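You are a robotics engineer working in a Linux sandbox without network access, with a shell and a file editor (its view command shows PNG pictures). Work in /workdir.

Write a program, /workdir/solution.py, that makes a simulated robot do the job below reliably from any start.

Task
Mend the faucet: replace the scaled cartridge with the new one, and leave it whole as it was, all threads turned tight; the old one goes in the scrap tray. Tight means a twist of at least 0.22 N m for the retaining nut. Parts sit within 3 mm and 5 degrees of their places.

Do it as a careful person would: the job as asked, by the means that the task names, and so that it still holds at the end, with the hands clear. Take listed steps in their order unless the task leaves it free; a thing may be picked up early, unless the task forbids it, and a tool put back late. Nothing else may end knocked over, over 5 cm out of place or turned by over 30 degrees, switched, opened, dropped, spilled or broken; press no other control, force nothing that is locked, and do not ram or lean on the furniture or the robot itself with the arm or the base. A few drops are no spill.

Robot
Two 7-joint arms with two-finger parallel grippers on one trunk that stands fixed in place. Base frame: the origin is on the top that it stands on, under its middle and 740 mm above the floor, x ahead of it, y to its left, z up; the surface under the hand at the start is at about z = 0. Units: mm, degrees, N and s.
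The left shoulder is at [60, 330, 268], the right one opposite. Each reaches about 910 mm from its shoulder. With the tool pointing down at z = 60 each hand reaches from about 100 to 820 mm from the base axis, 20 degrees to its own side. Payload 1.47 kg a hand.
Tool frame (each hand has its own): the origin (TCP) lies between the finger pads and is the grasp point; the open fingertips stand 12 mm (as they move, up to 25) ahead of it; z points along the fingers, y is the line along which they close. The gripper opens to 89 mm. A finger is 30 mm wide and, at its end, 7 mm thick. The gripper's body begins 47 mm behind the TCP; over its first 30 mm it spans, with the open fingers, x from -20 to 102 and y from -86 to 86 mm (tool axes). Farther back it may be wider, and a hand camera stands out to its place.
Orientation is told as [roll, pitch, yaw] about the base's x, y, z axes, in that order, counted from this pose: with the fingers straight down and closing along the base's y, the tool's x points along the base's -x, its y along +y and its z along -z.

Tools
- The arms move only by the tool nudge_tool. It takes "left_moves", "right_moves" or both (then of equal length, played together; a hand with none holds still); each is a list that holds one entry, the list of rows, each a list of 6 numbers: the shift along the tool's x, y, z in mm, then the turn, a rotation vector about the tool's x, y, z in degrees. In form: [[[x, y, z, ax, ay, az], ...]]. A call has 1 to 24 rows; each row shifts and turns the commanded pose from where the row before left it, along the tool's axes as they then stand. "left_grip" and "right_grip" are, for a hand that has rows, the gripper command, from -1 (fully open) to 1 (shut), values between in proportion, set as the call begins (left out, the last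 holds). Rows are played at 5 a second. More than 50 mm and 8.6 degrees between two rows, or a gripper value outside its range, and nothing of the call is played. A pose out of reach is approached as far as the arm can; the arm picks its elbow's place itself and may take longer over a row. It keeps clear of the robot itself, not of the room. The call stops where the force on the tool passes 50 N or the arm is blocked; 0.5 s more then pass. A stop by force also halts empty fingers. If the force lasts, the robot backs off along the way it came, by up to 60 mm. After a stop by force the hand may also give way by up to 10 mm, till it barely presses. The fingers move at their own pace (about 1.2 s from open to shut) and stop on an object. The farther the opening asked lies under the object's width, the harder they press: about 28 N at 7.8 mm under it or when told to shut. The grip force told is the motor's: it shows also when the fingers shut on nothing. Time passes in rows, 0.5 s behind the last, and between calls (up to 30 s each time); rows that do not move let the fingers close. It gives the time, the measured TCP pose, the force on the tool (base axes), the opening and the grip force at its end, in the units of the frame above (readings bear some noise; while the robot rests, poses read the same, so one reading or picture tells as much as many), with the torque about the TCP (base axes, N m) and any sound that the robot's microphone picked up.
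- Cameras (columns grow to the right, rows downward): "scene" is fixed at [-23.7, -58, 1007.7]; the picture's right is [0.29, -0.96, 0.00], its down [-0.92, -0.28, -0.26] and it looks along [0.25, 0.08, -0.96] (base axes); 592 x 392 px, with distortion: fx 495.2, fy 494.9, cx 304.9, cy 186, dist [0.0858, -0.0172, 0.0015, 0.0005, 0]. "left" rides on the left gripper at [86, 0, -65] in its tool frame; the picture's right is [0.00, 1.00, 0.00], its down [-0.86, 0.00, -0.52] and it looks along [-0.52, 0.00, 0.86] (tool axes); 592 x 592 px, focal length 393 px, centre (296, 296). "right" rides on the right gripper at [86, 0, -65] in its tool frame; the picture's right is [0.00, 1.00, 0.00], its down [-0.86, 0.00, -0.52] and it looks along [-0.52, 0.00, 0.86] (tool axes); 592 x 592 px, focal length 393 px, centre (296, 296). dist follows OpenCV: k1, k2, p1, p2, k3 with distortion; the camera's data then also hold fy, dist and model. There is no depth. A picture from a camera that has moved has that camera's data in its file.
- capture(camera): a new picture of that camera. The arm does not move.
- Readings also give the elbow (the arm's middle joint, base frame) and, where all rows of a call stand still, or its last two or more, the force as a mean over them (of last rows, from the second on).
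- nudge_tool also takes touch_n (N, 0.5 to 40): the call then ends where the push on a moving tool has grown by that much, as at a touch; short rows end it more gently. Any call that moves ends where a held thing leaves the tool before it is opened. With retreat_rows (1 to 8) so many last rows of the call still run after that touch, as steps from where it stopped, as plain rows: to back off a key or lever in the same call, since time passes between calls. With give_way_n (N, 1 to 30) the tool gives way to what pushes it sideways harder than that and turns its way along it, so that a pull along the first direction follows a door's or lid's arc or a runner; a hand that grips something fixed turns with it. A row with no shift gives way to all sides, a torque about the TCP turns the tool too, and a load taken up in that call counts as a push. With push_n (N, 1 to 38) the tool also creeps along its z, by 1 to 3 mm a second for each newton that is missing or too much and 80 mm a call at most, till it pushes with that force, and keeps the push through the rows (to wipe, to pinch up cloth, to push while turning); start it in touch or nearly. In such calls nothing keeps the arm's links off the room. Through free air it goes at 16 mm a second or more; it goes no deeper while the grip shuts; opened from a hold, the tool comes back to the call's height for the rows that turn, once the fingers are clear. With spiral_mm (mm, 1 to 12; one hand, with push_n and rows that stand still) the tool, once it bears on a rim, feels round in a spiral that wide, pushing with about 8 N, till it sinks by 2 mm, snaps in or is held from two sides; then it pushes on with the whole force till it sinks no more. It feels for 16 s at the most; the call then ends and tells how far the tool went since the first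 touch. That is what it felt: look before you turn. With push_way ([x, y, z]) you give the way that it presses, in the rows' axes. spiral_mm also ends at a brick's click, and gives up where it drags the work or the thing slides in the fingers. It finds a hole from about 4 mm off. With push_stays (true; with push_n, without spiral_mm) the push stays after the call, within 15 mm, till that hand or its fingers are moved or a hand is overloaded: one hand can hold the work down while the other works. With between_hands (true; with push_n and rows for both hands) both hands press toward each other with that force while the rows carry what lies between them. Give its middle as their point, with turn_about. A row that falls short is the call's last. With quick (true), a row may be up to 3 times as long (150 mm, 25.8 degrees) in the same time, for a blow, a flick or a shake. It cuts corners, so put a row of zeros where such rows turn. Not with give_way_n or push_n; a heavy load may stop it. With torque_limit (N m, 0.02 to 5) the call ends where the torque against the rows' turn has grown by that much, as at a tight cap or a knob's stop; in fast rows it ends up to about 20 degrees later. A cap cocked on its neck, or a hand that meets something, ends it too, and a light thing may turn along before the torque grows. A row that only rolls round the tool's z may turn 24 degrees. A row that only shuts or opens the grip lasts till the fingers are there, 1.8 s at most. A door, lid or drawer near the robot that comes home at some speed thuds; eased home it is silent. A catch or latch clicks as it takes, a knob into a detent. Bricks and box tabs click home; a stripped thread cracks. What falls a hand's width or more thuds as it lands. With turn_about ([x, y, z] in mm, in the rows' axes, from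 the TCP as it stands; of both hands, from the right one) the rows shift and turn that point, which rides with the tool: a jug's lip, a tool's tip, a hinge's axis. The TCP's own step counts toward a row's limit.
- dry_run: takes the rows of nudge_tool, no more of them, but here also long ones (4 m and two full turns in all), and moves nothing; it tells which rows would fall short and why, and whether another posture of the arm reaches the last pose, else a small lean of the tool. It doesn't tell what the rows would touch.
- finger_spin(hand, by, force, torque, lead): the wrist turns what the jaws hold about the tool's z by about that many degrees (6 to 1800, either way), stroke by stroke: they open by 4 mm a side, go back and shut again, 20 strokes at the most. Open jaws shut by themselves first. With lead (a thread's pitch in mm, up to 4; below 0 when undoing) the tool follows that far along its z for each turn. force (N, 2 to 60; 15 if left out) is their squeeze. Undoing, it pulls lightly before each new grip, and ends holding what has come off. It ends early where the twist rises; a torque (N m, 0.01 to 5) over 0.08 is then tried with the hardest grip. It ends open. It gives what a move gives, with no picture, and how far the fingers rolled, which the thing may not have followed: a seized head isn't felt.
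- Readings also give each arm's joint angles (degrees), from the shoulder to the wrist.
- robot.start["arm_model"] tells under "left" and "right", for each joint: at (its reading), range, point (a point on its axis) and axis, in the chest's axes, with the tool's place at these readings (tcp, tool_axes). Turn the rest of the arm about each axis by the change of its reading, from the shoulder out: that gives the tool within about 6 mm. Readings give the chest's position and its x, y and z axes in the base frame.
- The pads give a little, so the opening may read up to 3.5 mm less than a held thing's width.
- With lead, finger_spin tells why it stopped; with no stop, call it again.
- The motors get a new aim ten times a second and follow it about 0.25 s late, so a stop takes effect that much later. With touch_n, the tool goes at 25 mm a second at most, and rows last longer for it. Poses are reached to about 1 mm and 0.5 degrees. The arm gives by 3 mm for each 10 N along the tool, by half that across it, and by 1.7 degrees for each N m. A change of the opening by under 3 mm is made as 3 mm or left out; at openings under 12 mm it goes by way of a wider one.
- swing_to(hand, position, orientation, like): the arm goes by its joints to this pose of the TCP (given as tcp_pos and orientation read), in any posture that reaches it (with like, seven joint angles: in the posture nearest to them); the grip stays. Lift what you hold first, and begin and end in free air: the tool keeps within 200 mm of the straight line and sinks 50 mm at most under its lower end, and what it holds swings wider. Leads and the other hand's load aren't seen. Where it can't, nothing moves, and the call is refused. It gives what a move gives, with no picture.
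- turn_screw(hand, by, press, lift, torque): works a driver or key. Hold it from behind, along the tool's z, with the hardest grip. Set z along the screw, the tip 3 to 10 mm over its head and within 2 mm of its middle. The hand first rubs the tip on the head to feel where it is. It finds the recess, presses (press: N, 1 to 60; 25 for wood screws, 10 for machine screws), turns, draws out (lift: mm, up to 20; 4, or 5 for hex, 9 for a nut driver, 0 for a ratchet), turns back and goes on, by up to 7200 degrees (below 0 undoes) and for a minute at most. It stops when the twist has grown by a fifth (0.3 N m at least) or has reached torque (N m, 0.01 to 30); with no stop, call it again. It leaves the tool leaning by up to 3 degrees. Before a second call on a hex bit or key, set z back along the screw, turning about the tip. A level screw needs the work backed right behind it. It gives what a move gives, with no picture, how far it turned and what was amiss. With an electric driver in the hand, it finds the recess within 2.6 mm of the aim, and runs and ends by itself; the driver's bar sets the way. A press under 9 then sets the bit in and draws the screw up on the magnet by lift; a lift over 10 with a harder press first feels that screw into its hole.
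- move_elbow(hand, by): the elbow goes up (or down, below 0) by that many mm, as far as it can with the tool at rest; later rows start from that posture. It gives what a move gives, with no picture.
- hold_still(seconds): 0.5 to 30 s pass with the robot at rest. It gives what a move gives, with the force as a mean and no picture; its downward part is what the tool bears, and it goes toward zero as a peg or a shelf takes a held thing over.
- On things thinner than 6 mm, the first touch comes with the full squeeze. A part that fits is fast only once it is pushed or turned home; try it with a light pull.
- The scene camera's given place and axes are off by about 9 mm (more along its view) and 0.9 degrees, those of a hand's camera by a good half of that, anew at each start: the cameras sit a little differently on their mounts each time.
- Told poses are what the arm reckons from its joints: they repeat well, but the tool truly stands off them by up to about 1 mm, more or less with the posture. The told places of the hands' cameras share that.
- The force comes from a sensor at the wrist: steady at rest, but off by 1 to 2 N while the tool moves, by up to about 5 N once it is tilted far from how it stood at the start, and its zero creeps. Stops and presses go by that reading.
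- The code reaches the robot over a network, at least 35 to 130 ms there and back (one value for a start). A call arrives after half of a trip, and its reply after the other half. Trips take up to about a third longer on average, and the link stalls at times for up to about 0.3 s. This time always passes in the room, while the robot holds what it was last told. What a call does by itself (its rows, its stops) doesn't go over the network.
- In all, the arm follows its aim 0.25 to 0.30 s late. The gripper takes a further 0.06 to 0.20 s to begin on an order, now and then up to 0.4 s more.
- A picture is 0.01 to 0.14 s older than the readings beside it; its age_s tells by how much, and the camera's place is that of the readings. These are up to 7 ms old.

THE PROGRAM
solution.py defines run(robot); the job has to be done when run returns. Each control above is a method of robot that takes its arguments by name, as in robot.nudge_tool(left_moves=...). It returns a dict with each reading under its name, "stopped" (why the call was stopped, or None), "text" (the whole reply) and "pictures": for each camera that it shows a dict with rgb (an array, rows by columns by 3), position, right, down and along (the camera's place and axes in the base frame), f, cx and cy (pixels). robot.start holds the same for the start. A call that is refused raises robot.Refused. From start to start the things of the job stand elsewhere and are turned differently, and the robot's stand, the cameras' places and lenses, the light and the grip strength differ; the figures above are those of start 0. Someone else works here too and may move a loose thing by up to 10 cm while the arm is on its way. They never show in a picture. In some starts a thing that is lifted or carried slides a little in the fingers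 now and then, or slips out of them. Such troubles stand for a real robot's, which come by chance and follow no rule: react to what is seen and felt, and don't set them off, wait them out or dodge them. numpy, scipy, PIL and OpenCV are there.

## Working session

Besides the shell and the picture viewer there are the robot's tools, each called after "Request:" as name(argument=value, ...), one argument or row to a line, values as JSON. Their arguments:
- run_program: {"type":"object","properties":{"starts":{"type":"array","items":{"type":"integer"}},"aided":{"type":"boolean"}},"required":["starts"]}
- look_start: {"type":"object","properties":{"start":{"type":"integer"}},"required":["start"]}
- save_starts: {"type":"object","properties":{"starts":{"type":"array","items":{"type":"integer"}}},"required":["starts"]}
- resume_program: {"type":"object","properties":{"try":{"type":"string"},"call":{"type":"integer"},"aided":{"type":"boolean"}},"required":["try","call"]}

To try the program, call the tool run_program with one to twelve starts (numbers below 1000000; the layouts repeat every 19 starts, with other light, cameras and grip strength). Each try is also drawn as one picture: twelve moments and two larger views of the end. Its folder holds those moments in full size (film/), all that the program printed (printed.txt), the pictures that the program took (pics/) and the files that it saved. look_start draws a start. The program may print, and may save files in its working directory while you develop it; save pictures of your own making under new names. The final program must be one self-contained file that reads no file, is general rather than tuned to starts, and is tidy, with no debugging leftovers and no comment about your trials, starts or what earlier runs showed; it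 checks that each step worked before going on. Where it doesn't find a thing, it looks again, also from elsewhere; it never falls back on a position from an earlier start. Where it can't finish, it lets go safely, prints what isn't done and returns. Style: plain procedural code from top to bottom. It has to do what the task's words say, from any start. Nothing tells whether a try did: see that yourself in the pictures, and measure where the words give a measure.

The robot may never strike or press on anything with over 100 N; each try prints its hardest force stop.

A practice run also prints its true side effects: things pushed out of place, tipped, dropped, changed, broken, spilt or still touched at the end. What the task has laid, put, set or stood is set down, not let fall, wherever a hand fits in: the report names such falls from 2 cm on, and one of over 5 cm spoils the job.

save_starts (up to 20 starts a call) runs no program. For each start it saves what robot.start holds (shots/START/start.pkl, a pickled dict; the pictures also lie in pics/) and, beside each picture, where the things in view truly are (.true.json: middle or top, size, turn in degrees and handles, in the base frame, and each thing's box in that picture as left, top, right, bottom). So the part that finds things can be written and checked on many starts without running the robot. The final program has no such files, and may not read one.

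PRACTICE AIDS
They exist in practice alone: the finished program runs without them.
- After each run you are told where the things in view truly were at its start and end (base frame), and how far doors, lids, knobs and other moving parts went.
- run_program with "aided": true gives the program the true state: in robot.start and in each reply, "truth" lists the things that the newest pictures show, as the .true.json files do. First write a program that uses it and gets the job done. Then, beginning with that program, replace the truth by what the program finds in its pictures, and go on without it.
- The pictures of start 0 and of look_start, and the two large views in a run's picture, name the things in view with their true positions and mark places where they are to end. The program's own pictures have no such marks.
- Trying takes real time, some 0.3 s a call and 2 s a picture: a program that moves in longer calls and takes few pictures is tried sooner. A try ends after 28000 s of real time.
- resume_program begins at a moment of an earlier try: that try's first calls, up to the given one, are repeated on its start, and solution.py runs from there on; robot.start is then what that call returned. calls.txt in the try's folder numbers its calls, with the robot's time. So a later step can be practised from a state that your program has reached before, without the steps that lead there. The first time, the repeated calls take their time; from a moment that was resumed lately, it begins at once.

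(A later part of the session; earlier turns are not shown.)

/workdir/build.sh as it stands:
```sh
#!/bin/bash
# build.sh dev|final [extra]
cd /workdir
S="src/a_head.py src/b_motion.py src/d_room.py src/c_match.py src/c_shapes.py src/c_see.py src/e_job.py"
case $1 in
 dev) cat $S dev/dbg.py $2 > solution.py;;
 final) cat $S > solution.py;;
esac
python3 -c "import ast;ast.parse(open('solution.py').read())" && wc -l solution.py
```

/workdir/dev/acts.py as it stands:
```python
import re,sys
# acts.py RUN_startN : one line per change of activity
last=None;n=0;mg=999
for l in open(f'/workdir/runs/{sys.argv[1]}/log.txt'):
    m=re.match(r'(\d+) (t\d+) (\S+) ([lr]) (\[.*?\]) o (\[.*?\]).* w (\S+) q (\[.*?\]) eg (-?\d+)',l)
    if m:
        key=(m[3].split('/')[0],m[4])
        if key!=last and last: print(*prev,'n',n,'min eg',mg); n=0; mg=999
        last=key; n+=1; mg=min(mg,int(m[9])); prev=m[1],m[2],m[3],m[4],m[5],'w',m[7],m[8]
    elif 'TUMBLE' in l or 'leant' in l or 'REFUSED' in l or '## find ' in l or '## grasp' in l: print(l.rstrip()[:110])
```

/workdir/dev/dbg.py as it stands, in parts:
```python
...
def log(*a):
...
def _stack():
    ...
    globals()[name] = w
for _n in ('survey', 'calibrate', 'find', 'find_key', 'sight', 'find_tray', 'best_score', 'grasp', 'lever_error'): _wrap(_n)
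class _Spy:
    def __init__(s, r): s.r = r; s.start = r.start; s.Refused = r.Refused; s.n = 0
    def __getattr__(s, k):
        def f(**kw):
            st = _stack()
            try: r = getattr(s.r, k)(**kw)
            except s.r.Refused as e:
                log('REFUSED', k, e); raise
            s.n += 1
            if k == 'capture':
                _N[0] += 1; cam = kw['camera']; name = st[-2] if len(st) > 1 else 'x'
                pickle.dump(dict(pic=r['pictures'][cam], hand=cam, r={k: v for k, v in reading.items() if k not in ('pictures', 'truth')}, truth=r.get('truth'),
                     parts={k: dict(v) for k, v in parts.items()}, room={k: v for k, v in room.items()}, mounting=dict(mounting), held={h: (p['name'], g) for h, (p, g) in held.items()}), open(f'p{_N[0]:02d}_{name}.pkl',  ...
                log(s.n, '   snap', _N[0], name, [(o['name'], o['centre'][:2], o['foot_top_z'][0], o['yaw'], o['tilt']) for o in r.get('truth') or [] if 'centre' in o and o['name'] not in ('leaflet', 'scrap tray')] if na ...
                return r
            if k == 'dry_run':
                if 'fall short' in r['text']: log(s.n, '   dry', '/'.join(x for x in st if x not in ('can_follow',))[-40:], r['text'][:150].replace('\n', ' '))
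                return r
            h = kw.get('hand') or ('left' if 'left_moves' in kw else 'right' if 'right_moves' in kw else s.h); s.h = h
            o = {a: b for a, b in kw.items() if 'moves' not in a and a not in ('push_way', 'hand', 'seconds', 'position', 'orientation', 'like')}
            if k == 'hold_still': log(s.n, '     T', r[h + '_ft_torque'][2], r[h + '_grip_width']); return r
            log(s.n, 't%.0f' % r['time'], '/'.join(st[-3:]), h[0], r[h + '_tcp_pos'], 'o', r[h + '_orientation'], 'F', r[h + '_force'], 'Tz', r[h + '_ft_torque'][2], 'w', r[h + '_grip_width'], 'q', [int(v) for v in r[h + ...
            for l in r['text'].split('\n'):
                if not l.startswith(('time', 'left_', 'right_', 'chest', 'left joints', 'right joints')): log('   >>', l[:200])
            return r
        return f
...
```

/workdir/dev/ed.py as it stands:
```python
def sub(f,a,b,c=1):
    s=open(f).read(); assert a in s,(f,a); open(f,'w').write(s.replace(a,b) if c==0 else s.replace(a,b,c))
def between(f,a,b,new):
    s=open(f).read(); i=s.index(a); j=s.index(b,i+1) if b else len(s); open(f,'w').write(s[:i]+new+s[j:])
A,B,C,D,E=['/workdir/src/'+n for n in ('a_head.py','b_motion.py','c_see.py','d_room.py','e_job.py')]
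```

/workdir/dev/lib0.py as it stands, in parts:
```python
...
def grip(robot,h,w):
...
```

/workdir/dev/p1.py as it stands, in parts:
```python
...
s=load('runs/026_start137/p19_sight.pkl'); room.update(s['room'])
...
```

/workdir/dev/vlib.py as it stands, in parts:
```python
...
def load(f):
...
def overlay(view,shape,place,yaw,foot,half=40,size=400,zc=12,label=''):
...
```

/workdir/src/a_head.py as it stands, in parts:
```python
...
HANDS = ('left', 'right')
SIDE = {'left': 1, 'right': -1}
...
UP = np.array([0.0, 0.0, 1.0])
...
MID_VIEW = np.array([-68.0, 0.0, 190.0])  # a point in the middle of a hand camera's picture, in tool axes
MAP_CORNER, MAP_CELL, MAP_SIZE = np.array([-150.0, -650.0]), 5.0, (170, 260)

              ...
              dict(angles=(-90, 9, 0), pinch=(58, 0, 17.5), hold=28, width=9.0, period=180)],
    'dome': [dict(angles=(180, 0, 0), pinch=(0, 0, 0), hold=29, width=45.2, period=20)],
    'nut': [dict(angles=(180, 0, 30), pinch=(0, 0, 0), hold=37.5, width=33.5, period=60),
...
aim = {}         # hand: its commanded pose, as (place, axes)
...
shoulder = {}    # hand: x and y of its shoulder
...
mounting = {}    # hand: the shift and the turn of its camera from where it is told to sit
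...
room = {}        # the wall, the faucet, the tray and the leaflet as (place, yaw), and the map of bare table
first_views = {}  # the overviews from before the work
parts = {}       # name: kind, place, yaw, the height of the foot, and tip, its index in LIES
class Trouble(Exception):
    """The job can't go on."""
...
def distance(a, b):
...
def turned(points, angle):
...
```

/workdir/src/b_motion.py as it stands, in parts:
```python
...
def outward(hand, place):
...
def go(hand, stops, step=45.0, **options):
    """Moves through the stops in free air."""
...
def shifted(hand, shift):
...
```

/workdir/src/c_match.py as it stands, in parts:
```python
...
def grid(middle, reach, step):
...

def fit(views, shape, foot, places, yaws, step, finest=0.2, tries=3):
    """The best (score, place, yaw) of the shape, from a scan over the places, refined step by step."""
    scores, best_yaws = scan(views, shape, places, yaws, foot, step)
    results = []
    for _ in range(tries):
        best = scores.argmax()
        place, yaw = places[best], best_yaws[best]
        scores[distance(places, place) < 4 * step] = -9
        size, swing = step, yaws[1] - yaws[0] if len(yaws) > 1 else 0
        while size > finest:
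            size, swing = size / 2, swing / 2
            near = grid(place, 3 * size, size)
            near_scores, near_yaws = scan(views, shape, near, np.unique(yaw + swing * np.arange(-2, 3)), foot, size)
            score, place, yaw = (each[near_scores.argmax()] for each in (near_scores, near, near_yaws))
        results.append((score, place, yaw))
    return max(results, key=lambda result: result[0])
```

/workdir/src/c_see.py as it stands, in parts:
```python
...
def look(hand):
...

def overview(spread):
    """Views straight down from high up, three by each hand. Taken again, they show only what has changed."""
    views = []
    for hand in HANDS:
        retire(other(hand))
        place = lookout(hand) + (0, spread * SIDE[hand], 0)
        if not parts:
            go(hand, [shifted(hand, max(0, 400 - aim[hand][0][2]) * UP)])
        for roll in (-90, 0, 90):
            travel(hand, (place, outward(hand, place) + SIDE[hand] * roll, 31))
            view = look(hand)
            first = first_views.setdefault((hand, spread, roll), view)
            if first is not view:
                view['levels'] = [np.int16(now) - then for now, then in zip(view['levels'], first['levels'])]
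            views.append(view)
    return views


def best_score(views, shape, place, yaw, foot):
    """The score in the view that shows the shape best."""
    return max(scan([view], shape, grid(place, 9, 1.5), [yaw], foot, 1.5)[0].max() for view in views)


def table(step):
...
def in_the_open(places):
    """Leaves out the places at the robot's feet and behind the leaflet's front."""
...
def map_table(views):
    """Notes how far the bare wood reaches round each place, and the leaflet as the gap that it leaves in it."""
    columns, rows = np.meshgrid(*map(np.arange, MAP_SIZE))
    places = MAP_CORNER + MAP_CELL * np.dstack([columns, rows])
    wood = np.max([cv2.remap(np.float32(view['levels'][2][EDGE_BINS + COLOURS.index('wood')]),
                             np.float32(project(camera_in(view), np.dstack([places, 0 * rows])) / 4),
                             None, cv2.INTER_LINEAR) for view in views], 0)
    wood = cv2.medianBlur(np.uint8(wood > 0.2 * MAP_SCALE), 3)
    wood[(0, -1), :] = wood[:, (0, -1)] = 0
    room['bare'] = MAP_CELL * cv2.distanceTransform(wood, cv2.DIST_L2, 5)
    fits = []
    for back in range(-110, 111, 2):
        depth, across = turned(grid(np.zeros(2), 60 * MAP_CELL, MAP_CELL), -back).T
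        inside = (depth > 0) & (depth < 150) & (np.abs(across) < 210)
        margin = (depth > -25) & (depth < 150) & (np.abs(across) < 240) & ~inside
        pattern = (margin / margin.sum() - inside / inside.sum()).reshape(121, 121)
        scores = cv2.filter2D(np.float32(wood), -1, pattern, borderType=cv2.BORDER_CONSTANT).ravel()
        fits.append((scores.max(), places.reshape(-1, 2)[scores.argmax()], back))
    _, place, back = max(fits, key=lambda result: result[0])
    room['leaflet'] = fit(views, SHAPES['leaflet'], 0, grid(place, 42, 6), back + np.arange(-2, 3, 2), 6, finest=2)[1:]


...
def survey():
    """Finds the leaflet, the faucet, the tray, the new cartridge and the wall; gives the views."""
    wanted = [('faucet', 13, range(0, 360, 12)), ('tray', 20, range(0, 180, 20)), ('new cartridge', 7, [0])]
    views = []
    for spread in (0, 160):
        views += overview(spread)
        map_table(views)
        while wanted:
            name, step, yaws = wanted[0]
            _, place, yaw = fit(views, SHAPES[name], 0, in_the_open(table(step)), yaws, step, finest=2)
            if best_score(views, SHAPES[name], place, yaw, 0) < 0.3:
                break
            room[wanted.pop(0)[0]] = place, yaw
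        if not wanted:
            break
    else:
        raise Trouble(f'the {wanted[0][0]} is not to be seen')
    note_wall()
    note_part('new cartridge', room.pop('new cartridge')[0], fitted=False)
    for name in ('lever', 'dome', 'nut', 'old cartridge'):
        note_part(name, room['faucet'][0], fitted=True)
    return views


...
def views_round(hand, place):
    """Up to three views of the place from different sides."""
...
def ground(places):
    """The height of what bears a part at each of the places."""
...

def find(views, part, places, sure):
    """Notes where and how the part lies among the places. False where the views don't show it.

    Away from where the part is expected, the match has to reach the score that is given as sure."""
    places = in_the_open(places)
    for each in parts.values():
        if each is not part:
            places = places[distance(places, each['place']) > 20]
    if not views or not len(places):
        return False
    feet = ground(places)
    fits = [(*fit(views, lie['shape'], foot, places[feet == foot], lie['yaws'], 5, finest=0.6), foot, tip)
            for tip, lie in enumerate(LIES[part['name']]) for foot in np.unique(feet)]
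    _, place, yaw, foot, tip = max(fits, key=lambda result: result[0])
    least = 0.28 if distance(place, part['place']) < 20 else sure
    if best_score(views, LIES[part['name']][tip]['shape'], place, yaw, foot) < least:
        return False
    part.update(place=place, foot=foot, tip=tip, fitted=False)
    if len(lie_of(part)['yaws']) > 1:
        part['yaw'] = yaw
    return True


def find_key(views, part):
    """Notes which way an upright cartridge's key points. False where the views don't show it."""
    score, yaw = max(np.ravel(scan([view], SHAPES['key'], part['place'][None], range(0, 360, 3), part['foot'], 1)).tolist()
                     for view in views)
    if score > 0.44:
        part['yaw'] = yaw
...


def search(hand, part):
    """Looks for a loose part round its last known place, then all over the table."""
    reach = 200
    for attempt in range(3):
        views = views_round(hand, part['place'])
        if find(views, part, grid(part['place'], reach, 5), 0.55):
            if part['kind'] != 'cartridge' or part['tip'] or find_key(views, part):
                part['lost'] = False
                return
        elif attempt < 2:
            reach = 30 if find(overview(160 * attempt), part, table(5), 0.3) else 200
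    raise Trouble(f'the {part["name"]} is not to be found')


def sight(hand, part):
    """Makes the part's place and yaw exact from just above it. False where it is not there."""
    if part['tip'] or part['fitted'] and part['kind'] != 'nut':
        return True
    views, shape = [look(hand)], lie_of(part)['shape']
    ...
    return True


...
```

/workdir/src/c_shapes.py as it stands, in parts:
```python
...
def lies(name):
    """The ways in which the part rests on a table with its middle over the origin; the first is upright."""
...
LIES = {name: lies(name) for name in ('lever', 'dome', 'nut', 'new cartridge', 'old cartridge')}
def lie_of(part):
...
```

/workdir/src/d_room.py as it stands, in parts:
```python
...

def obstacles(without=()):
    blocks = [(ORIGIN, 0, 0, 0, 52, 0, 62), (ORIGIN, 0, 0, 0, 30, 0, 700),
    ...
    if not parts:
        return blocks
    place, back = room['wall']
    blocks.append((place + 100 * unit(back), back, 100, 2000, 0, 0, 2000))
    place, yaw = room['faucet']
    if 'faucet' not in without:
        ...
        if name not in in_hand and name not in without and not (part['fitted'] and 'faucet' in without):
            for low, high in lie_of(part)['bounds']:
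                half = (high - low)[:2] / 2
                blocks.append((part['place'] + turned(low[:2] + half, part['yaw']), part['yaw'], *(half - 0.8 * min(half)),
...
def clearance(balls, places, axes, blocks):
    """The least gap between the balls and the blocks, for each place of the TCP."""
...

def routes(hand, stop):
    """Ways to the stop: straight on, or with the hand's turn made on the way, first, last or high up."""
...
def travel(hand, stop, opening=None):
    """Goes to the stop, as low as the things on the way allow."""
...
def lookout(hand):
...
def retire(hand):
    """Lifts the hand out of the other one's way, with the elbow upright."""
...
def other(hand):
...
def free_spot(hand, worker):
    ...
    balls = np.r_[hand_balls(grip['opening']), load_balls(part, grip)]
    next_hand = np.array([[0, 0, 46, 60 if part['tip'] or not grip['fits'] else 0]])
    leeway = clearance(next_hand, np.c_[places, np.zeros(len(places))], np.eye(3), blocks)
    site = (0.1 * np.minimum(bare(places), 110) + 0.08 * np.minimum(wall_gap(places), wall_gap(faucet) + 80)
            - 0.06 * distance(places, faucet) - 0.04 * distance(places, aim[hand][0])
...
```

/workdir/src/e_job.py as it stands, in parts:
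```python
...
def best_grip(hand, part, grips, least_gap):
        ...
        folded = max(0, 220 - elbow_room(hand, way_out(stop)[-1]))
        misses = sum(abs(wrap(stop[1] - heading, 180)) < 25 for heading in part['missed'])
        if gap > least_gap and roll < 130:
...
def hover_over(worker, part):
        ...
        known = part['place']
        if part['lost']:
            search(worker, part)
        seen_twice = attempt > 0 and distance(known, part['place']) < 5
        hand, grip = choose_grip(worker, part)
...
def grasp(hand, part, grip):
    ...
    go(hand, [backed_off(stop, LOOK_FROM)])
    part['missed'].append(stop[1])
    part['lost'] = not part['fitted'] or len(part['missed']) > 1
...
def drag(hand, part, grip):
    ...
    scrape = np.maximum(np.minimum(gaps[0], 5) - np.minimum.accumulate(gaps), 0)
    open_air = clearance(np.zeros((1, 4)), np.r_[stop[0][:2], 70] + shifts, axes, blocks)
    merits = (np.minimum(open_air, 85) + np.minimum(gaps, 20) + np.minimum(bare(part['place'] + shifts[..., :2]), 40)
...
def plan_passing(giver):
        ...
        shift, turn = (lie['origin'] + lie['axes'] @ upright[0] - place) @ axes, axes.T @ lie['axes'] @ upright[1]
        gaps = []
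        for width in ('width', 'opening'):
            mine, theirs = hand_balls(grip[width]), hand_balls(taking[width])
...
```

```bash
cd /workdir && python3 - <<'E'
exec(open('dev/ed.py').read())
M='/workdir/src/c_match.py'
sub(M,'''def fit(views, shape, foot, places, yaws, step, finest=0.2, tries=3):
    """The best (score, place, yaw) of the shape, from a scan over the places, refined step by step."""''',
'''def fits(views, shape, foot, places, yaws, step, finest=0.2, tries=3):
    """The few best (score, place, yaw) of the shape, from a scan over the places, refined step by step."""''')
sub(M,'''    return max(results, key=lambda result: result[0])''','''    return sorted(results, key=lambda result: -result[0])


def fit(*arguments, **options):
    return fits(*arguments, **options)[0]''')
between(C,"def overview(spread)","def best_score",'''def overview(rolls):
    """Views straight down from high up, by each hand. Those taken before the work then show only what has changed."""
    views = []
    for hand in HANDS:
        retire(other(hand))
        if not parts:
            go(hand, [shifted(hand, max(0, 400 - aim[hand][0][2]) * UP)])
        for roll in rolls:
            travel(hand, (lookout(hand), outward(hand, lookout(hand)) + SIDE[hand] * roll, 31))
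            view = look(hand)
            if not parts:
                first_views[hand, roll] = view['levels']
            elif (hand, roll) in first_views:
                view['levels'] = [np.int16(now) - then for now, then in zip(view['levels'], first_views[hand, roll])]
            views.append(view)
    return views


''')
sub(C,"""    for spread in (0, 160):
        views += overview(spread)""","""    for rolls in OVERVIEWS:
        views += overview(rolls)""")
sub(C,"""    fits = []
    for back in range(-110""","""    gaps = []
    for back in range(-110""")
sub(C,"        fits.append((scores.max(), places.reshape","        gaps.append((scores.max(), places.reshape")
sub(C,"_, place, back = max(fits, key","_, place, back = max(gaps, key")
between(C,"def find(views","def find_key",'''def matches(views, part, places):
    """Where and how the part may lie among the places, as (score, place, yaw, foot, tip), the likeliest first.

    A spot counts for less each time that the fingers have come back empty from it."""
    places = in_the_open(places)
    for each in parts.values():
        if each is not part:
            places = places[distance(places, each['place']) > 33]
    feet = ground(places)
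    found = [(score - 0.07 * sum(distance(place, spot) < 25 for spot, _ in part['missed']), place, yaw, foot, tip)
             for tip, lie in enumerate(LIES[part['name']]) for foot in np.unique(feet) if views
             for score, place, yaw in fits(views, lie['shape'], foot, places[feet == foot], lie['yaws'], 5, finest=0.6)]
    return sorted(found, key=lambda match: -match[0])


def likely_spots(part):
    """Where to look for the part, and how far round: first at its last known place, then where the overviews hint."""
    yield part['place'], 200
    for rolls in OVERVIEWS:
        spots = []
        for _, place, *_ in matches(overview(rolls), part, table(5)):
            if len(spots) < 3 and all(distance(place, spot) > 60 for spot in spots):
                spots.append(place)
                yield place, 70


''')
between(C,"def search(hand","def sight",'''def search(hand, part):
    """Notes where and how a loose part lies. False where the key of an upright cartridge is yet to be seen."""
    sightings = []
    for spot, reach in likely_spots(part):
        views = views_round(hand, spot)
        sightings += [(*match, views) for match in matches(views, part, grid(spot, reach, 5))[:1]]
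        if sightings and sightings[-1][0] > SURE_MATCH[part['name']]:
            break
    score, place, yaw, foot, tip, views = max(sightings, key=lambda sighting: sighting[0], default=[0] * 6)
    if score < 0.12:
        raise Trouble(f'the {part["name"]} is not to be found')
    part.update(place=place, foot=foot, tip=tip, fitted=False)
    if len(lie_of(part)['yaws']) > 1:
        part['yaw'] = yaw
    return part['kind'] != 'cartridge' or tip > 0 or find_key(views, part)


''')
sub(E,"""        if part['lost']:
            search(worker, part)
""","""        if part['lost'] and not search(worker, part):
            continue
""")
sub(E,"for heading in part['missed'])","for _, heading in part['missed'])")
sub(E,"part['missed'].append(stop[1])","part['missed'].append((part['place'], stop[1]))")
sub(A,"MAP_CORNER, MAP_CELL","""OVERVIEWS = [(-90, 0, 90), (-45, 45)]  # the wrist's rolls in the first look round and in the second
SURE_MATCH = {'lever': 0.4, 'dome': 0.36, 'nut': 0.36, 'new cartridge': 0.4, 'old cartridge': 0.28}
MAP_CORNER, MAP_CELL""")
sub(A,"""    'dome': [dict(angles=(180, 0, 0), pinch=(0, 0, 0), hold=29, width=45.2, period=20)],""",
"""    'dome': [dict(angles=(180, 0, 0), pinch=(0, 0, 0), hold=29, width=45.2, period=20),
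             dict(angles=(90, 0, 90), pinch=(0, 0, -4), hold=38, width=45.2, period=180)],""")
sub(A,"first_views = {}  # the overviews from before the work","first_views = {}  # the overviews' feature maps from before the work")
sub('dev/dbg.py',"'calibrate', 'find', 'find_key'","'calibrate', 'search', 'find_key'")
sub('dev/dbg.py',"class _Spy:","""_matches = matches
def matches(views, part, places):
    t = time.process_time(); r = _matches(views, part, places)
    log('   ## matches', part['name'], len(views), [(round(float(m[0]), 2), m[1].round().astype(int).tolist(), int(m[2]), int(m[3]), m[4]) for m in r[:1 if len(views) < 4 else 5]], 'cpu %.1f' % (time.process_time() - t))
    return r
class _Spy:""")
sub('dev/dbg.py',"            st = _stack()\n","            st = _stack()\n            if s.n > 1500 or time.process_time() > 1100: raise RuntimeError('dev cap')\n")
sub('dev/acts.py',"'## find ' in l","'## matches' in l")
E
grep -n "pinch" src/*.py | head; python3 dev/p1.py | grep -A1 dome; cat > /tmp/t.py <<'E'
exec(open('/workdir/dev/vlib.py').read())
shoulder.update(left=np.array([60.,330]),right=np.array([60.,-330]))
ims=[]
for d,ns,P in (('036_start153',(15,16,17),(352,249)),('036_start153',(27,28,29),(352,249)),('028_start145',(15,16,17),(259,201)),('028_start143',(15,16,17),(288,-394))):
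    V=[]
    for n in ns:
        f=glob.glob(f'runs/{d}/p{n:02d}_*.pkl')[0]; s=pickle.load(open(f,'rb')); mounting.update(s['mounting']); s=load(f); V.append(s['view'])
    room.update(s['room']); parts.update(s['parts']); parts['dome']['missed']=[]; t=time.time()
    r=matches(V,parts['dome'],grid(np.array(P,float),200,5)); print(d,[(round(m[0],2),m[1].round(),m[2],m[3],m[4]) for m in r[:3]],time.time()-t)
    m=r[0]; ims.append(np.hstack([overlay(v,LIES['dome'][m[4]]['shape'],m[1],m[2],m[3],size=300,zc=20) for v in V]))
cv2.imwrite('/tmp/o.png',np.vstack([np.hstack(ims[:2]),np.hstack(ims[2:])]))
E
python3 /tmp/t.py
```

```text
src/a_head.py:39:# pinch: the point of the part over which the hand then takes it. hold: as above, over the table.
src/a_head.py:41:    'lever': [dict(angles=(180, 0, 0), pinch=(52, 0, 17.5), hold=26.5, width=14.0, period=180),
src/a_head.py:42:              dict(angles=(90, 9, 0), pinch=(58, 0, 17.5), hold=28, width=9.0, period=180),
src/a_head.py:43:              dict(angles=(-90, 9, 0), pinch=(58, 0, 17.5), hold=28, width=9.0, period=180)],
src/a_head.py:44:    'dome': [dict(angles=(180, 0, 0), pinch=(0, 0, 0), hold=29, width=45.2, period=20),
src/a_head.py:45:             dict(angles=(90, 0, 90), pinch=(0, 0, -4), hold=38, width=45.2, period=180)],
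src/a_head.py:46:    'nut': [dict(angles=(180, 0, 30), pinch=(0, 0, 0), hold=37.5, width=33.5, period=60),
src/a_head.py:47:            dict(angles=(90, 0, 90), pinch=(0, 0, -6), hold=30, width=33.5, period=180)],
src/a_head.py:48:    'cartridge': [dict(angles=(0, 90, 0), pinch=(0, 0, 17), hold=30, width=35.0, period=180)],
src/c_shapes.py:35:    for form in [dict(PARTS[kind], angles=(0, 0, 0), pinch=(0, 0, 0))] + TIPPED[kind]:
dome 1 0 take 260 t0.5 [[36, -10, -15, 134, 117, 120, -6], [54, -46, 0, 103, 0, 72, 5]] tcp [305.  -8. 573.] miss 0.0
       hh,handwall,elbwall,z,post [59, 210, 236, 360, 172] [81, 152, 270, 360, 172] [53, 202, 299, 360, 129]
dome 1 20 take 260 t0.4 [[36, -10, -15, 134, 117, 120, -16], [54, -46, 0, 103, 0, 72, 15]] tcp [305.  -8. 573.] miss 0.0
       hh,handwall,elbwall,z,post [58, 210, 236, 360, 175] [81, 152, 270, 360, 175] [47, 202, 299, 360, 128]
dome 2 0 take 140 t0.9 [[18, -23, 5, 100, 48, 93, -91], [54, -44, 0, 104, 0, 74, 34]] tcp [312. -18. 555.] miss 0.0
       hh,handwall,elbwall,z,post [23, 210, 239, 526, 187] [29, 199, 375, 526, 192] [29, 262, 389, 526, 192]
dome 2 180 take 180 t0.9 [[17, -24, 5, 100, 48, 92, 89], [54, -44, 0, 104, 0, 74, 73]] tcp [312. -18. 555.] miss 0.0
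       hh,handwall,elbwall,z,post [73, 196, 239, 515, 187] [86, 204, 377, 515, 192] [72, 264, 391, 515, 192]
036_start153 [(np.float64(0.32), array([352., 248.]), np.float64(54.0), np.float64(0.0), 2), (np.float64(0.14), array([218., 108.]), np.float64(0.0), np.float64(19.0), 1), (np.float64(0.12), array([521., 296.]), np.float64(335.25), np.float64(0.0), 2)] 3.953964948654175
036_start153 [(np.float64(0.28), array([348., 246.]), np.float64(223.5), np.float64(0.0), 2), (np.float64(0.14), array([354., 247.]), np.float64(0.0), np.float64(0.0), 1), (np.float64(0.12), array([215.,  72.]), np.float64(306.75), np.float64(19.0), 2)] 3.3990635871887207
028_start145 [(np.float64(0.24), array([376.,  76.]), np.float64(228.75), np.float64(0.0), 2), (np.float64(0.22), array([389.,  59.]), np.float64(53.25), np.float64(0.0), 2), (np.float64(0.19), array([250., 199.]), np.float64(39.0), np.float64(0.0), 2)] 3.5584213733673096
028_start143 [(np.float64(0.29), array([ 294., -433.]), np.float64(165.0), np.float64(0.0), 2), (np.float64(0.24), array([ 342., -238.]), np.float64(244.5), np.float64(19.0), 2), (np.float64(0.23), array([ 182., -581.]), np.float64(0.0), np.float64(0.0), 0)] 4.5748536586761475
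```

View /tmp/o.png

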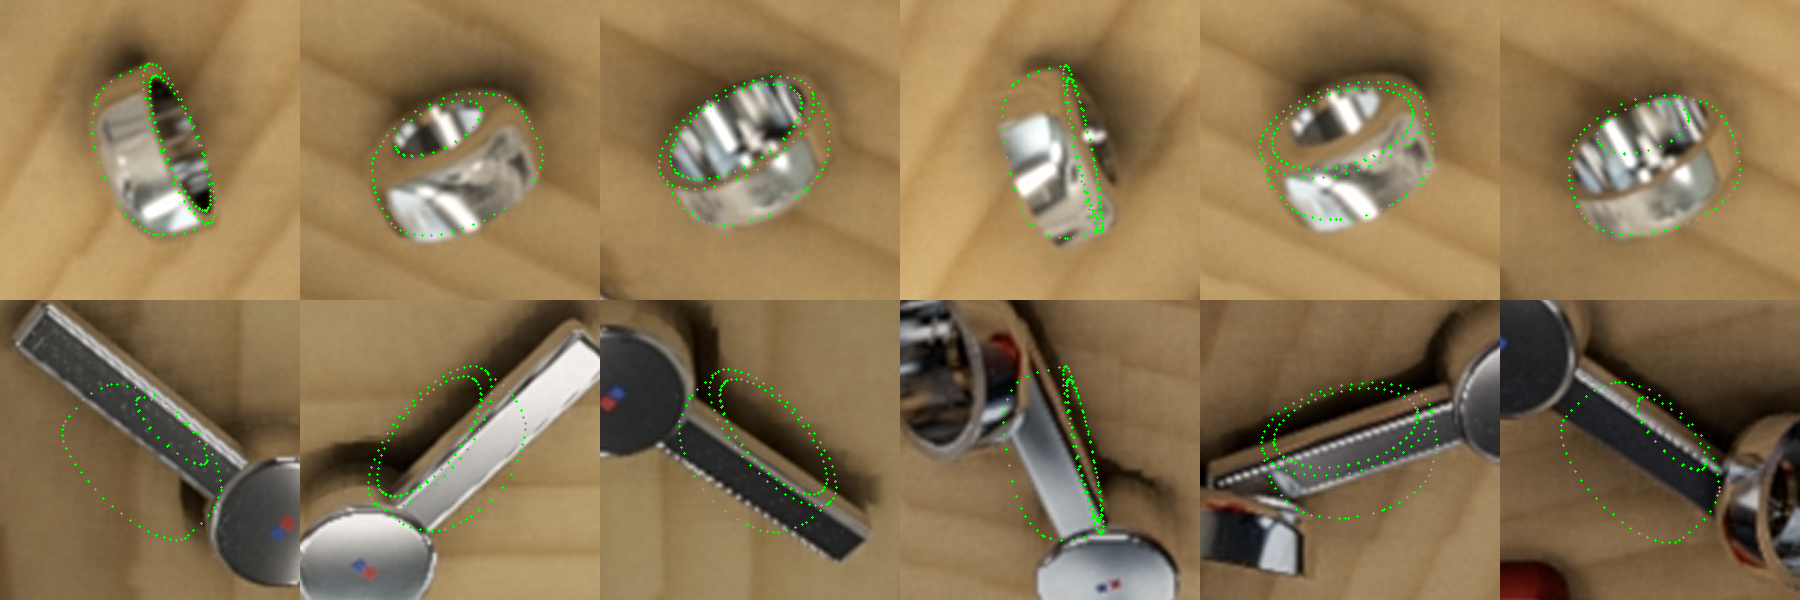

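```bash
cd /workdir && python3 - <<'E'
exec(open('dev/ed.py').read())
sub(D,'''def obstacles(without=()):''','''def blocks_of(part):
    blocks = []
    for low, high in lie_of(part)['bounds']:
        half = (high - low)[:2] / 2
        rounding = 0.8 * min(half)
        blocks.append((part['place'] + turned(low[:2] + half, part['yaw']), part['yaw'], *(half - rounding), rounding,
                       part['foot'] + low[2], part['foot'] + high[2]))
    return blocks


def obstacles(without=()):''')
between(D,"            for low, high in lie_of(part)['bounds']:\n                half","    return blocks\n\n\ndef fingertips","            blocks += blocks_of(part)\n")
sub(C,"""    places = in_the_open(places)
    for each in parts.values():
        if each is not part:
            places = places[distance(places, each['place']) > 33]
""","""    places = in_the_open(places[distance(places, room['faucet'][0]) > 33])
    others = [block for each in parts.values() if each is not part for block in blocks_of(each)]
    places = places[room_at(places, 15, others) > 14]
""")
sub(D,'''def routes(hand, stop):''','''def room_at(places, height, blocks):
    """The least gap between the blocks and a point at that height over each of the places."""
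    return clearance(np.array([[0.0, 0.0, height, 0.0]]), places[..., :2] @ np.eye(2, 3), np.eye(3), blocks)


def routes(hand, stop):''')
sub(D,"""    next_hand = np.array([[0, 0, 46, 60 if part['tip'] or not grip['fits'] else 0]])
    leeway = clearance(next_hand, np.c_[places, np.zeros(len(places))], np.eye(3), blocks)
""","""    leeway = room_at(places, 46, blocks) - (60 if part['tip'] or not grip['fits'] else 0)
""")
sub(E,"open_air = clearance(np.zeros((1, 4)), np.r_[stop[0][:2], 70] + shifts, axes, blocks)","open_air = room_at(stop[0] + shifts, 70, blocks)")
E
python3 /tmp/t.py; sed -n '/^def obstacles/,/^def fingertips/p' src/d_room.py | tail -12
```

```text
036_start153 [(np.float64(0.32), array([352., 248.]), np.float64(54.0), np.float64(0.0), 2), (np.float64(0.14), array([218., 108.]), np.float64(0.0), np.float64(19.0), 1), (np.float64(0.12), array([521., 296.]), np.float64(335.25), np.float64(0.0), 2)] 3.2973828315734863
036_start153 [(np.float64(0.28), array([348., 246.]), np.float64(223.5), np.float64(0.0), 2), (np.float64(0.14), array([354., 247.]), np.float64(0.0), np.float64(0.0), 1), (np.float64(0.12), array([215.,  72.]), np.float64(306.75), np.float64(19.0), 2)] 3.0580179691314697
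028_start145 [(np.float64(0.19), array([250., 199.]), np.float64(39.0), np.float64(0.0), 2), (np.float64(0.18), array([222.,  24.]), np.float64(177.0), np.float64(19.0), 2), (np.float64(0.18), array([280., 205.]), np.float64(60.75), np.float64(0.0), 2)] 3.628408193588257
028_start143 [(np.float64(0.24), array([ 342., -238.]), np.float64(244.5), np.float64(19.0), 2), (np.float64(0.23), array([ 182., -581.]), np.float64(0.0), np.float64(0.0), 0), (np.float64(0.23), array([ 197., -574.]), np.float64(18.75), np.float64(0.0), 2)] 4.494066953659058
    for share in np.arange(8) / 8:
        front = 145 * share
        blocks.append((place + (front + 195) / 2 * unit(back), back, (195 - front) / 2, 212, 0, 0,
                       265 * share + 33))
    in_hand = [part['name'] for part, _ in held.values()]
    for name, part in parts.items():
        if name not in in_hand and name not in without and not (part['fitted'] and 'faucet' in without):
            blocks += blocks_of(part)
    return blocks


def fingertips(opening):
```

```bash
cd /workdir && ./build.sh dev /tmp/slip.py && cat dev/summ.py | head -20
```

```text
1668 solution.py
import sys,glob,re,os
for d in sorted(glob.glob(f'runs/{sys.argv[1]}_start*')):
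    if not os.path.exists(d+'/log.txt'): continue
    L=open(d+'/log.txt').read().split('\n')
    out=[];last=None
    for l in L:
        m=re.match(r'\d+ t\d+ (\S+) ([lr]) \[(\S+), (\S+), (\S+)\]',l)
        if m:
            if last and 'bear_down' in last[0] and 'bear_down' not in m[1]: out.append(last[0].split('/')[-2][:2]+'%.0f'%last[1])
            last=(m[1],float(m[5])); h=m[2]
        elif '## grasp' in l: out.append(('' if 'True' in l else '!')+h.upper()+':'+re.search(r"\('(\w+)",l)[1])
        elif '## sight False' in l: out.append('UNSEEN')
        elif '## find ' in l: out.append('find'+('' if 'True' in l else '!'))
        elif '## find_key False' in l: out.append('nokey')
        elif 'heard' in l: out.append('*'+l.split()[-1][:2])
        elif 'spiral' in l and '>>' in l: out.append('SPIRAL')
        elif 'left the tool' in l and 'press_top' not in last[0] and 'retire' not in last[0]: out.append('DROP')
        elif 'TUMBLE' in l: out.append('TUMBLE')
        elif 'leant on' in l: out.append('LEANT')
        elif 'out of reach' in l: out.append('OOR')
```

Request:
run_program(
  starts=[153,154,162,163,166,169],
  aided=true,
)

```text
start 153: the program ran to its end; ended at 1148 s after 646 calls; force stops 0; side effects: faucet lever on the floor; picture: runs/038_start153/film.png
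truly, at the start (base frame, mm): cartridge middle [18.0, 143.0, 37.0], turned 105.0 degrees; dome cover middle [203.0, 100.0, 97.0], turned -70.0 degrees; faucet lever middle [214.0, 68.0, 119.0], turned -70.0 degrees; faucet scrap top [216.0, -139.0, 4.0], turned -115.0 degrees; leaflet middle [501.0, 62.0, 133.0], turned -100.0 degrees; scrap tray middle [216.0, -139.0, 13.0], turned -115.0 degrees
truly, at the end (base frame, mm): cartridge middle [18.0, 143.0, 37.0], turned 105.0 degrees; retaining nut middle [203.0, 100.0, 91.0], turned -70.0 degrees; dome cover middle [203.0, 100.0, 97.0], turned -70.0 degrees; faucet lever middle [-712.0, 95.0, -727.0], turned -115.0 degrees; scaled cartridge middle [203.0, 101.0, 83.0], turned -70.0 degrees; faucet scrap top [216.0, -139.0, 4.0], turned -115.0 degrees
Beginning anew: the lever slipped from the fingers.
Beginning anew: the lever slipped from the fingers.
Beginning anew: the lever slipped from the fingers.
Giving up: no hand can get at the lever. Not done: take the lever off; take the dome cover off; unscrew the retaining nut; put the old cartridge into the tray; put the new cartridge in; screw the retaining nut tight; put the dome cover on; put the lever on

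start 154: the program ran to its end; ended at 1223 s after 816 calls; force stops 0; side effects: none; picture: runs/038_start154/film.png
truly, at the start (base frame, mm): cartridge middle [202.0, 329.0, 37.0], turned 22.0 degrees; dome cover middle [285.0, 210.0, 97.0], turned -115.0 degrees; faucet lever middle [271.0, 180.0, 119.0], turned -115.0 degrees; leaflet middle [499.0, 65.0, 133.0], turned -144.0 degrees
truly, at the end (base frame, mm): cartridge middle [286.0, 211.0, 83.0], turned -115.0 degrees; retaining nut middle [285.0, 210.0, 91.0], turned -110.0 degrees; dome cover middle [291.0, 489.0, 9.0], turned 10.0 degrees; faucet lever middle [376.0, 386.0, 12.0], turned 20.0 degrees; scaled cartridge middle [67.0, 130.0, 22.0], turned 31.0 degrees; faucet scrap top [68.0, 135.0, 4.0], turned -158.0 degrees
Beginning anew: the dome slipped from the fingers.
Beginning anew: the old cartridge slipped from the fingers.
The nut is turned with 0.49 N m.
Beginning anew: the left arm finds no way round.
Beginning anew: the left arm finds no way round.
Beginning anew: the left arm finds no way round.
Beginning anew: the left arm finds no way round.
Beginning anew: the left arm finds no way round.
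Beginning anew: the left arm finds no way round.
Beginning anew: the left arm finds no way round.
Beginning anew: the left arm finds no way round.
Beginning anew: the left arm finds no way round.
Beginning anew: the left arm finds no way round.
Beginning anew: the left arm finds no way round.
Beginning anew: the left arm finds no way round.
Beginning anew: the left arm finds no way round.
Beginning anew: the left arm finds no way round.
Beginning anew: the left arm finds no way round.
Beginning anew: the left arm finds no way round.
Giving up: the dome does not get to its place. Not done: put the dome cover on; put the lever on

start 162: the program ran to its end; ended at 620 s after 405 calls; force stops 0; side effects: none; picture: runs/038_start162/film.png
truly, at the start (base frame, mm): cartridge middle [235.0, -342.0, 37.0], turned -104.0 degrees; dome cover middle [285.0, -210.0, 97.0], turned -25.0 degrees; faucet lever middle [315.0, -224.0, 119.0], turned -25.0 degrees; faucet scrap top [425.0, -464.0, 4.0], turned -58.0 degrees; leaflet middle [454.0, -28.0, 133.0], turned -37.0 degrees; scrap tray middle [425.0, -464.0, 13.0], turned -58.0 degrees
truly, at the end (base frame, mm): dome cover middle [285.0, -210.0, 97.0], turned -25.0 degrees; faucet lever middle [315.0, -224.0, 119.0], turned -25.0 degrees; scaled cartridge middle [422.0, -464.0, 41.0], turned -20.0 degrees; faucet scrap top [425.0, -464.0, 4.0], turned -58.0 degrees
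Beginning anew: the old cartridge slipped from the fingers.
The nut is turned with 0.36 N m.
The faucet is mended.

start 163: the program ran to its end; ended at 881 s after 585 calls; force stops 0; side effects: none; picture: runs/038_start163/film.png
truly, at the start (base frame, mm): cartridge middle [79.0, 70.0, 37.0], turned 79.0 degrees; dome cover middle [214.0, -139.0, 97.0], turned -25.0 degrees; faucet lever middle [245.0, -153.0, 119.0], turned -25.0 degrees; faucet scrap top [397.0, -349.0, 4.0], turned -18.0 degrees; leaflet middle [367.0, 31.0, 133.0], turned -44.0 degrees; scrap tray middle [397.0, -349.0, 13.0], turned -18.0 degrees
truly, at the end (base frame, mm): cartridge middle [213.0, -138.0, 83.0], turned -23.0 degrees; dome cover middle [214.0, -139.0, 97.0], turned -21.0 degrees; faucet lever middle [245.0, -153.0, 119.0], turned -25.0 degrees; scaled cartridge middle [397.0, -346.0, 41.0], turned -89.0 degrees; faucet scrap top [397.0, -349.0, 4.0], turned -18.0 degrees
Beginning anew: the dome slipped from the fingers.
Beginning anew: the new cartridge slipped from the fingers.
The nut is turned with 0.38 N m.
The faucet is mended.

start 166: the program ran to its end; ended at 819 s after 543 calls; force stops 1, the hardest at 50 N; side effects: none; picture: runs/038_start166/film.png
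truly, at the start (base frame, mm): cartridge middle [134.0, -95.0, 37.0], turned 156.0 degrees; dome cover middle [285.0, -210.0, 97.0], turned -25.0 degrees; faucet lever middle [315.0, -224.0, 119.0], turned -25.0 degrees; faucet scrap top [466.0, -390.0, 4.0], turned -68.0 degrees; leaflet middle [423.0, -35.0, 133.0], turned -38.0 degrees; scrap tray middle [466.0, -390.0, 13.0], turned -68.0 degrees
truly, at the end (base frame, mm): cartridge middle [283.0, -210.0, 83.0], turned -23.0 degrees; dome cover middle [285.0, -210.0, 97.0], turned -25.0 degrees; faucet lever middle [315.0, -224.0, 119.0], turned -25.0 degrees; scaled cartridge middle [464.0, -391.0, 41.0], turned 1.0 degrees; faucet scrap top [466.0, -390.0, 4.0], turned -68.0 degrees
Beginning anew: the nut slipped from the fingers.
Beginning anew: the old cartridge slipped from the fingers.
Beginning anew: the old cartridge slipped from the fingers.
Beginning anew: the nut slipped from the fingers.
The nut is turned with 0.38 N m.
The faucet is mended.

start 169: the program ran to its end; ended at 747 s after 489 calls; force stops 0; side effects: none; picture: runs/038_start169/film.png
truly, at the start (base frame, mm): cartridge middle [162.0, -2.0, 37.0], turned -174.0 degrees; dome cover middle [214.0, -139.0, 97.0], turned -25.0 degrees; faucet lever middle [245.0, -153.0, 119.0], turned -25.0 degrees; faucet scrap top [344.0, -264.0, 4.0], turned -37.0 degrees; leaflet middle [471.0, -52.0, 133.0], turned -37.0 degrees; scrap tray middle [344.0, -264.0, 13.0], turned -37.0 degrees
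truly, at the end (base frame, mm): cartridge middle [213.0, -138.0, 83.0], turned -26.0 degrees; dome cover middle [214.0, -139.0, 97.0], turned -25.0 degrees; faucet lever middle [245.0, -153.0, 119.0], turned -25.0 degrees; scaled cartridge middle [349.0, -254.0, 41.0], turned -40.0 degrees; faucet scrap top [351.0, -255.0, 4.0], turned -35.0 degrees
Beginning anew: the nut slipped from the fingers.
Beginning anew: the old cartridge slipped from the fingers.
The nut is turned with 0.38 N m.
The faucet is mended.
```

```bash
cd /workdir; python3 dev/acts.py 038_start153 | cut -c1-170 | sed -n 6,70p; echo; python3 dev/acts.py 038_start154 | cut -c1-170 | grep -m3 -B6 -A3 "REFUSED"
```

```text
46 t76 take/grasp/settle l [202.5, 100.1, 171.5] w 62.9 [15, -48, 39, 157, 31, 66, -39] n 2 min eg 800
47 t78 grasp/ease_to/glide l [202.1, 100.1, 132.9] w 62.9 [15, -44, 44, 161, 34, 58, -39] n 1 min eg 789
   ## grasp True [('lever', [202.4, 100.0], 290, 107.0, 0)]   cpu 0.0
   ## TUMBLE lever ['shift_part', 'take', 'lift'] [202. 100. 139.]
55 t87 take/grasp/settle l [202.6, 99.9, 171.0] w 62.3 [15, -48, 40, 157, 31, 66, -39] n 5 min eg 789
56 t89 grasp/ease_to/glide l [202.5, 100.0, 133.2] w 62.3 [15, -44, 44, 161, 34, 58, -39] n 1 min eg 787
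   ## grasp True [('lever', [202.4, 100.0], 290, 107.0, 0)]   cpu 0.0
59 t93 take/lift l [201.9, 100.3, 162.1] w 41.6 [15, -47, 41, 158, 32, 64, -39] n 3 min eg 787
   ## TUMBLE lever ['set_aside', 'stand', 'travel'] [175.  52. 181.]
63 t119 set_aside/stand/travel l [160.8, 27.8, 150.5] w 55.7 [16, -38, 53, 151, 35, 59, -34] n 2 min eg 772
   ## matches lever 3 [(0.31, [195, -83], 239, 0, 1)] cpu 22.5
76 t135 search/views_round/travel l [145.8, 30.8, 221.3] w 88.7 [45, -24, 17, 139, 18, 75, -140] n 4 min eg 670
89 t176 likely_spots/overview/retire l [197.7, 550.3, 599.9] w 88.7 [-56, -15, 0, 64, 0, 130, 60] n 6 min eg 606
   ## matches lever 6 [(0.58, [73, 80], 165, 0, 1), (0.56, [74, 80], 165, 0, 0), (0.44, [69, 80], 165, 0, 0), 
97 t190 likely_spots/overview/travel r [259.7, -109.9, 449.8] w 88.7 [0, -45, 41, 111, -2, 97, 75] n 3 min eg 585
102 t225 search/views_round/retire r [264.3, -168.7, 599.7] w 88.7 [35, -15, 1, 64, 0, 130, 59] n 3 min eg 640
   ## matches lever 3 [(0.47, [74, 81], 165, 0, 1)] cpu 3.4
116 t256 search/views_round/travel l [100.4, 107.2, 217.7] w 88.7 [74, -69, -22, 170, 9, 67, -73] n 6 min eg 651
119 t263 choose_grip/retire/travel l [259.9, 108.8, 449.8] w 88.7 [62, -29, -9, 107, -4, 102, -49] n 1 min eg 643
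122 t270 hover_over/choose_grip/retire l [197.9, 550.4, 600.0] w 88.7 [-57, -14, 0, 64, 0, 130, -55] n 3 min eg 620
131 t287 take/drag l [103.5, 85.9, 97.6] w 1.5 [43, -42, 43, 168, 36, 51, 9] n 6 min eg 718
   ## matches lever 3 [(0.4, [96, 83], 165, 0, 1)] cpu 20.3
144 t303 search/views_round/travel l [86.1, 85.9, 219.4] w 88.7 [69, -43, 1, 154, 15, 74, -114] n 4 min eg 664
157 t340 likely_spots/overview/retire l [197.5, 550.5, 600.4] w 88.7 [-58, -14, 0, 63, 0, 131, 59] n 6 min eg 619
   ## matches lever 6 [(0.56, [95, 83], 166, 0, 0), (0.54, [94, 83], 165, 0, 1), (0.47, [101, 81], 166, 0, 0),
165 t354 likely_spots/overview/travel r [259.9, -110.2, 450.3] w 88.7 [-1, -45, 41, 111, -1, 97, 74] n 3 min eg 586
170 t388 search/views_round/retire r [263.8, -169.3, 599.9] w 88.7 [35, -15, 1, 64, 0, 130, 59] n 3 min eg 640
   ## matches lever 3 [(0.46, [96, 82], 165, 0, 1)] cpu 5.1
182 t407 search/views_round/travel l [79.1, 87.5, 220.7] w 88.7 [53, -41, 16, 151, 22, 80, -135] n 4 min eg 704
185 t416 choose_grip/retire/travel l [260.2, 109.1, 450.0] w 88.7 [17, -31, 18, 106, 9, 103, -71] n 1 min eg 716
188 t422 hover_over/choose_grip/retire l [198.0, 550.2, 600.2] w 88.7 [-55, -14, -1, 64, 0, 130, -59] n 3 min eg 622
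197 t439 take/drag l [79.0, 92.3, 96.5] w 1.1 [52, -43, 39, 170, 34, 51, -14] n 6 min eg 708
   ## matches lever 3 [(0.52, [86, 87], 166, 0, 1)] cpu 20.4
211 t461 search/views_round/travel l [31.9, 139.3, 210.1] w 88.7 [78, -63, 15, 163, 14, 80, -142] n 4 min eg 664
214 t486 choose_grip/retire/travel l [260.8, 108.6, 449.5] w 88.7 [27, -29, 12, 106, 6, 102, -67] n 1 min eg 701
217 t493 hover_over/choose_grip/retire l [198.2, 550.4, 600.5] w 88.7 [-55, -15, -1, 64, 0, 130, -59] n 3 min eg 623
227 t511 take/drag l [103.9, 80.8, 97.7] w 1.1 [44, -39, 41, 167, 33, 49, 11] n 7 min eg 705
   ## matches lever 3 [(0.44, [104, 81], 166, 0, 1)] cpu 21.0
240 t528 search/views_round/travel l [87.4, 84.5, 220.3] w 88.7 [73, -39, -1, 151, 11, 76, -126] n 4 min eg 643
243 t553 choose_grip/retire/travel l [260.0, 110.0, 449.6] w 88.7 [41, -29, 3, 107, 2, 102, -62] n 1 min eg 681
246 t560 hover_over/choose_grip/retire l [198.1, 550.5, 600.2] w 88.7 [-54, -15, -2, 64, 0, 130, -59] n 3 min eg 624
256 t578 take/drag l [90.1, 95.3, 99.1] w 2.1 [50, -45, 39, 171, 34, 51, -15] n 7 min eg 712
   ## matches lever 3 [(0.52, [95, 89], 167, 0, 1)] cpu 20.3
268 t595 search/views_round/travel l [42.5, 142.9, 210.5] w 88.7 [104, -64, -7, 164, -6, 79, -122] n 4 min eg 536
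271 t620 choose_grip/retire/travel l [260.1, 109.3, 450.3] w 88.7 [60, -29, -7, 107, -4, 102, -55] n 1 min eg 648
274 t627 hover_over/choose_grip/retire l [197.6, 550.7, 599.9] w 88.7 [-55, -14, -1, 64, 0, 130, -59] n 3 min eg 622
285 t649 take/drag l [93.8, 88.6, 75.2] w 2.1 [49, -36, 41, 171, 35, 43, 14] n 8 min eg 679
   ## matches lever 3 [(0.42, [38, 75], 164, 0, 1)] cpu 20.9
298 t666 search/views_round/travel l [77.9, 88.3, 220.5] w 88.7 [74, -44, -1, 155, 13, 74, -110] n 4 min eg 647
301 t690 choose_grip/retire/travel l [260.0, 110.5, 450.1] w 88.7 [45, -29, 1, 107, 0, 102, -60] n 1 min eg 675
304 t697 hover_over/choose_grip/retire l [197.6, 550.5, 600.0] w 88.7 [-55, -15, -1, 64, 0, 130, -59] n 3 min eg 622
324 t717 take/drag l [17.8, 90.3, 99.2] w 1.5 [56, -44, 34, 172, 53, 57, 62] n 7 min eg 696
   ## matches lever 3 [(0.5, [6, 89], 168, 0, 1)] cpu 18.5
340 t740 search/views_round/travel l [40.0, 107.6, 217.9] w 88.7 [75, -66, -9, 170, 22, 71, -85] n 6 min eg 545
349 t766 take/grasp/settle l [-74.3, 105.6, 59.8] w 34.8 [92, -3, 48, 153, -29, 56, -28] n 2 min eg 647
350 t769 grasp/ease_to/glide l [-52.4, 100.7, 28.7] w 35.1 [89, 3, 46, 155, -39, 52, -21] n 1 min eg 645
   ## grasp True [('lever', [6.3, 89.2], 169, 0.0, 1)]   cpu 0.0
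352 t772 take/lift l [-96.6, 109.5, 48.4] w 16.0 [92, 3, 50, 149, -33, 58, -21] n 2 min eg 646
367 t805 set_aside/stand/travel l [-107.2, -45.4, 178.4] w 0.0 [16, -19, 107, 120, -12, 71, -55] n 1 min eg 730
371 t810 search/views_round/travel l [-175.2, -45.2, 210.4] w 88.7 [23, -59, 74, 119, 56, 87, -100] n 1 min eg 851
400 t817 views_round/retire/travel l [-144.9, -34.5, 228.5] w 88.7 [19, -69, 66, 121, 60, 98, -105] n 2 min eg 874
404 t821 back_out/ease_to/glide l [-178.3, -54.4, 269.3] w 88.7 [5, -82, 57, 107, 70, 118, -106] n 1 min eg 897
411 t825 views_round/retire/travel l [-151.3, -43.5, 280.6] w 88.7 [-4, -95, 45, 110, 77, 133, -115] n 2 min eg 899
418 t829 back_out/ease_to/glide l [-190.5, -43.3, 321.5] w 88.7 [-5, -88, 43, 100, 78, 135, -108] n 1 min eg 896
425 t832 views_round/retire/travel l [-170.6, -36.4, 326.7] w 88.7 [-4, -88, 42, 102, 74, 135, -114] n 2 min eg 896

661 t1000 search/views_round/travel l [252.0, 527.1, 210.3] w 88.8 [-51, -39, 5, 153, 3, 65, 86] n 4 min eg 708
666 t1009 take/grasp/settle l [297.9, 481.1, 67.6] w 65.6 [-26, -18, -7, 165, -4, 32, 11] n 2 min eg 749
667 t1012 grasp/ease_to/glide l [298.1, 481.3, 28.9] w 65.6 [-25, -8, -8, 166, -2, 22, 9] n 1 min eg 734
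   ## grasp True [('dome', [298.1, 481.7], -120, 0.0, 1)]   cpu 0.0
669 t1015 take/lift l [297.8, 481.4, 48.9] w 46.8 [-25, -14, -7, 166, -4, 27, 10] n 2 min eg 734
670 t1017 pass_over/set_jaws r [254.2, -156.7, 599.8] w 66.0 [40, -15, 0, 64, 0, 130, -45] n 1 min eg 261
REFUSED swing_to it found no way there; nothing moved
682 t1038 pass_over/swing l [280.9, 467.6, 600.1] w 46.4 [-29, -14, -1, 64, 0, 130, 8] n 11 min eg 736
683 t1039 pass_over/set_jaws r [254.2, -156.7, 599.8] w 66.0 [40, -15, 0, 64, 0, 130, -45] n 1 min eg 261
REFUSED swing_to it found no way there; nothing moved
689 t1048 pass_over/swing l [280.6, 466.7, 600.4] w 46.0 [-29, -14, -1, 64, 0, 130, 8] n 6 min eg 737
690 t1049 pass_over/set_jaws r [254.2, -156.8, 599.8] w 66.0 [40, -15, 0, 64, 0, 130, -45] n 1 min eg 261
REFUSED swing_to it found no way there; nothing moved
696 t1057 pass_over/swing l [280.7, 466.4, 600.8] w 45.6 [-28, -15, -1, 64, 0, 130, 8] n 6 min eg 738
697 t1058 pass_over/set_jaws r [254.2, -156.7, 599.8] w 66.0 [40, -15, 0, 64, 0, 130, -45] n 1 min eg 261
REFUSED swing_to it found no way there; nothing moved
```

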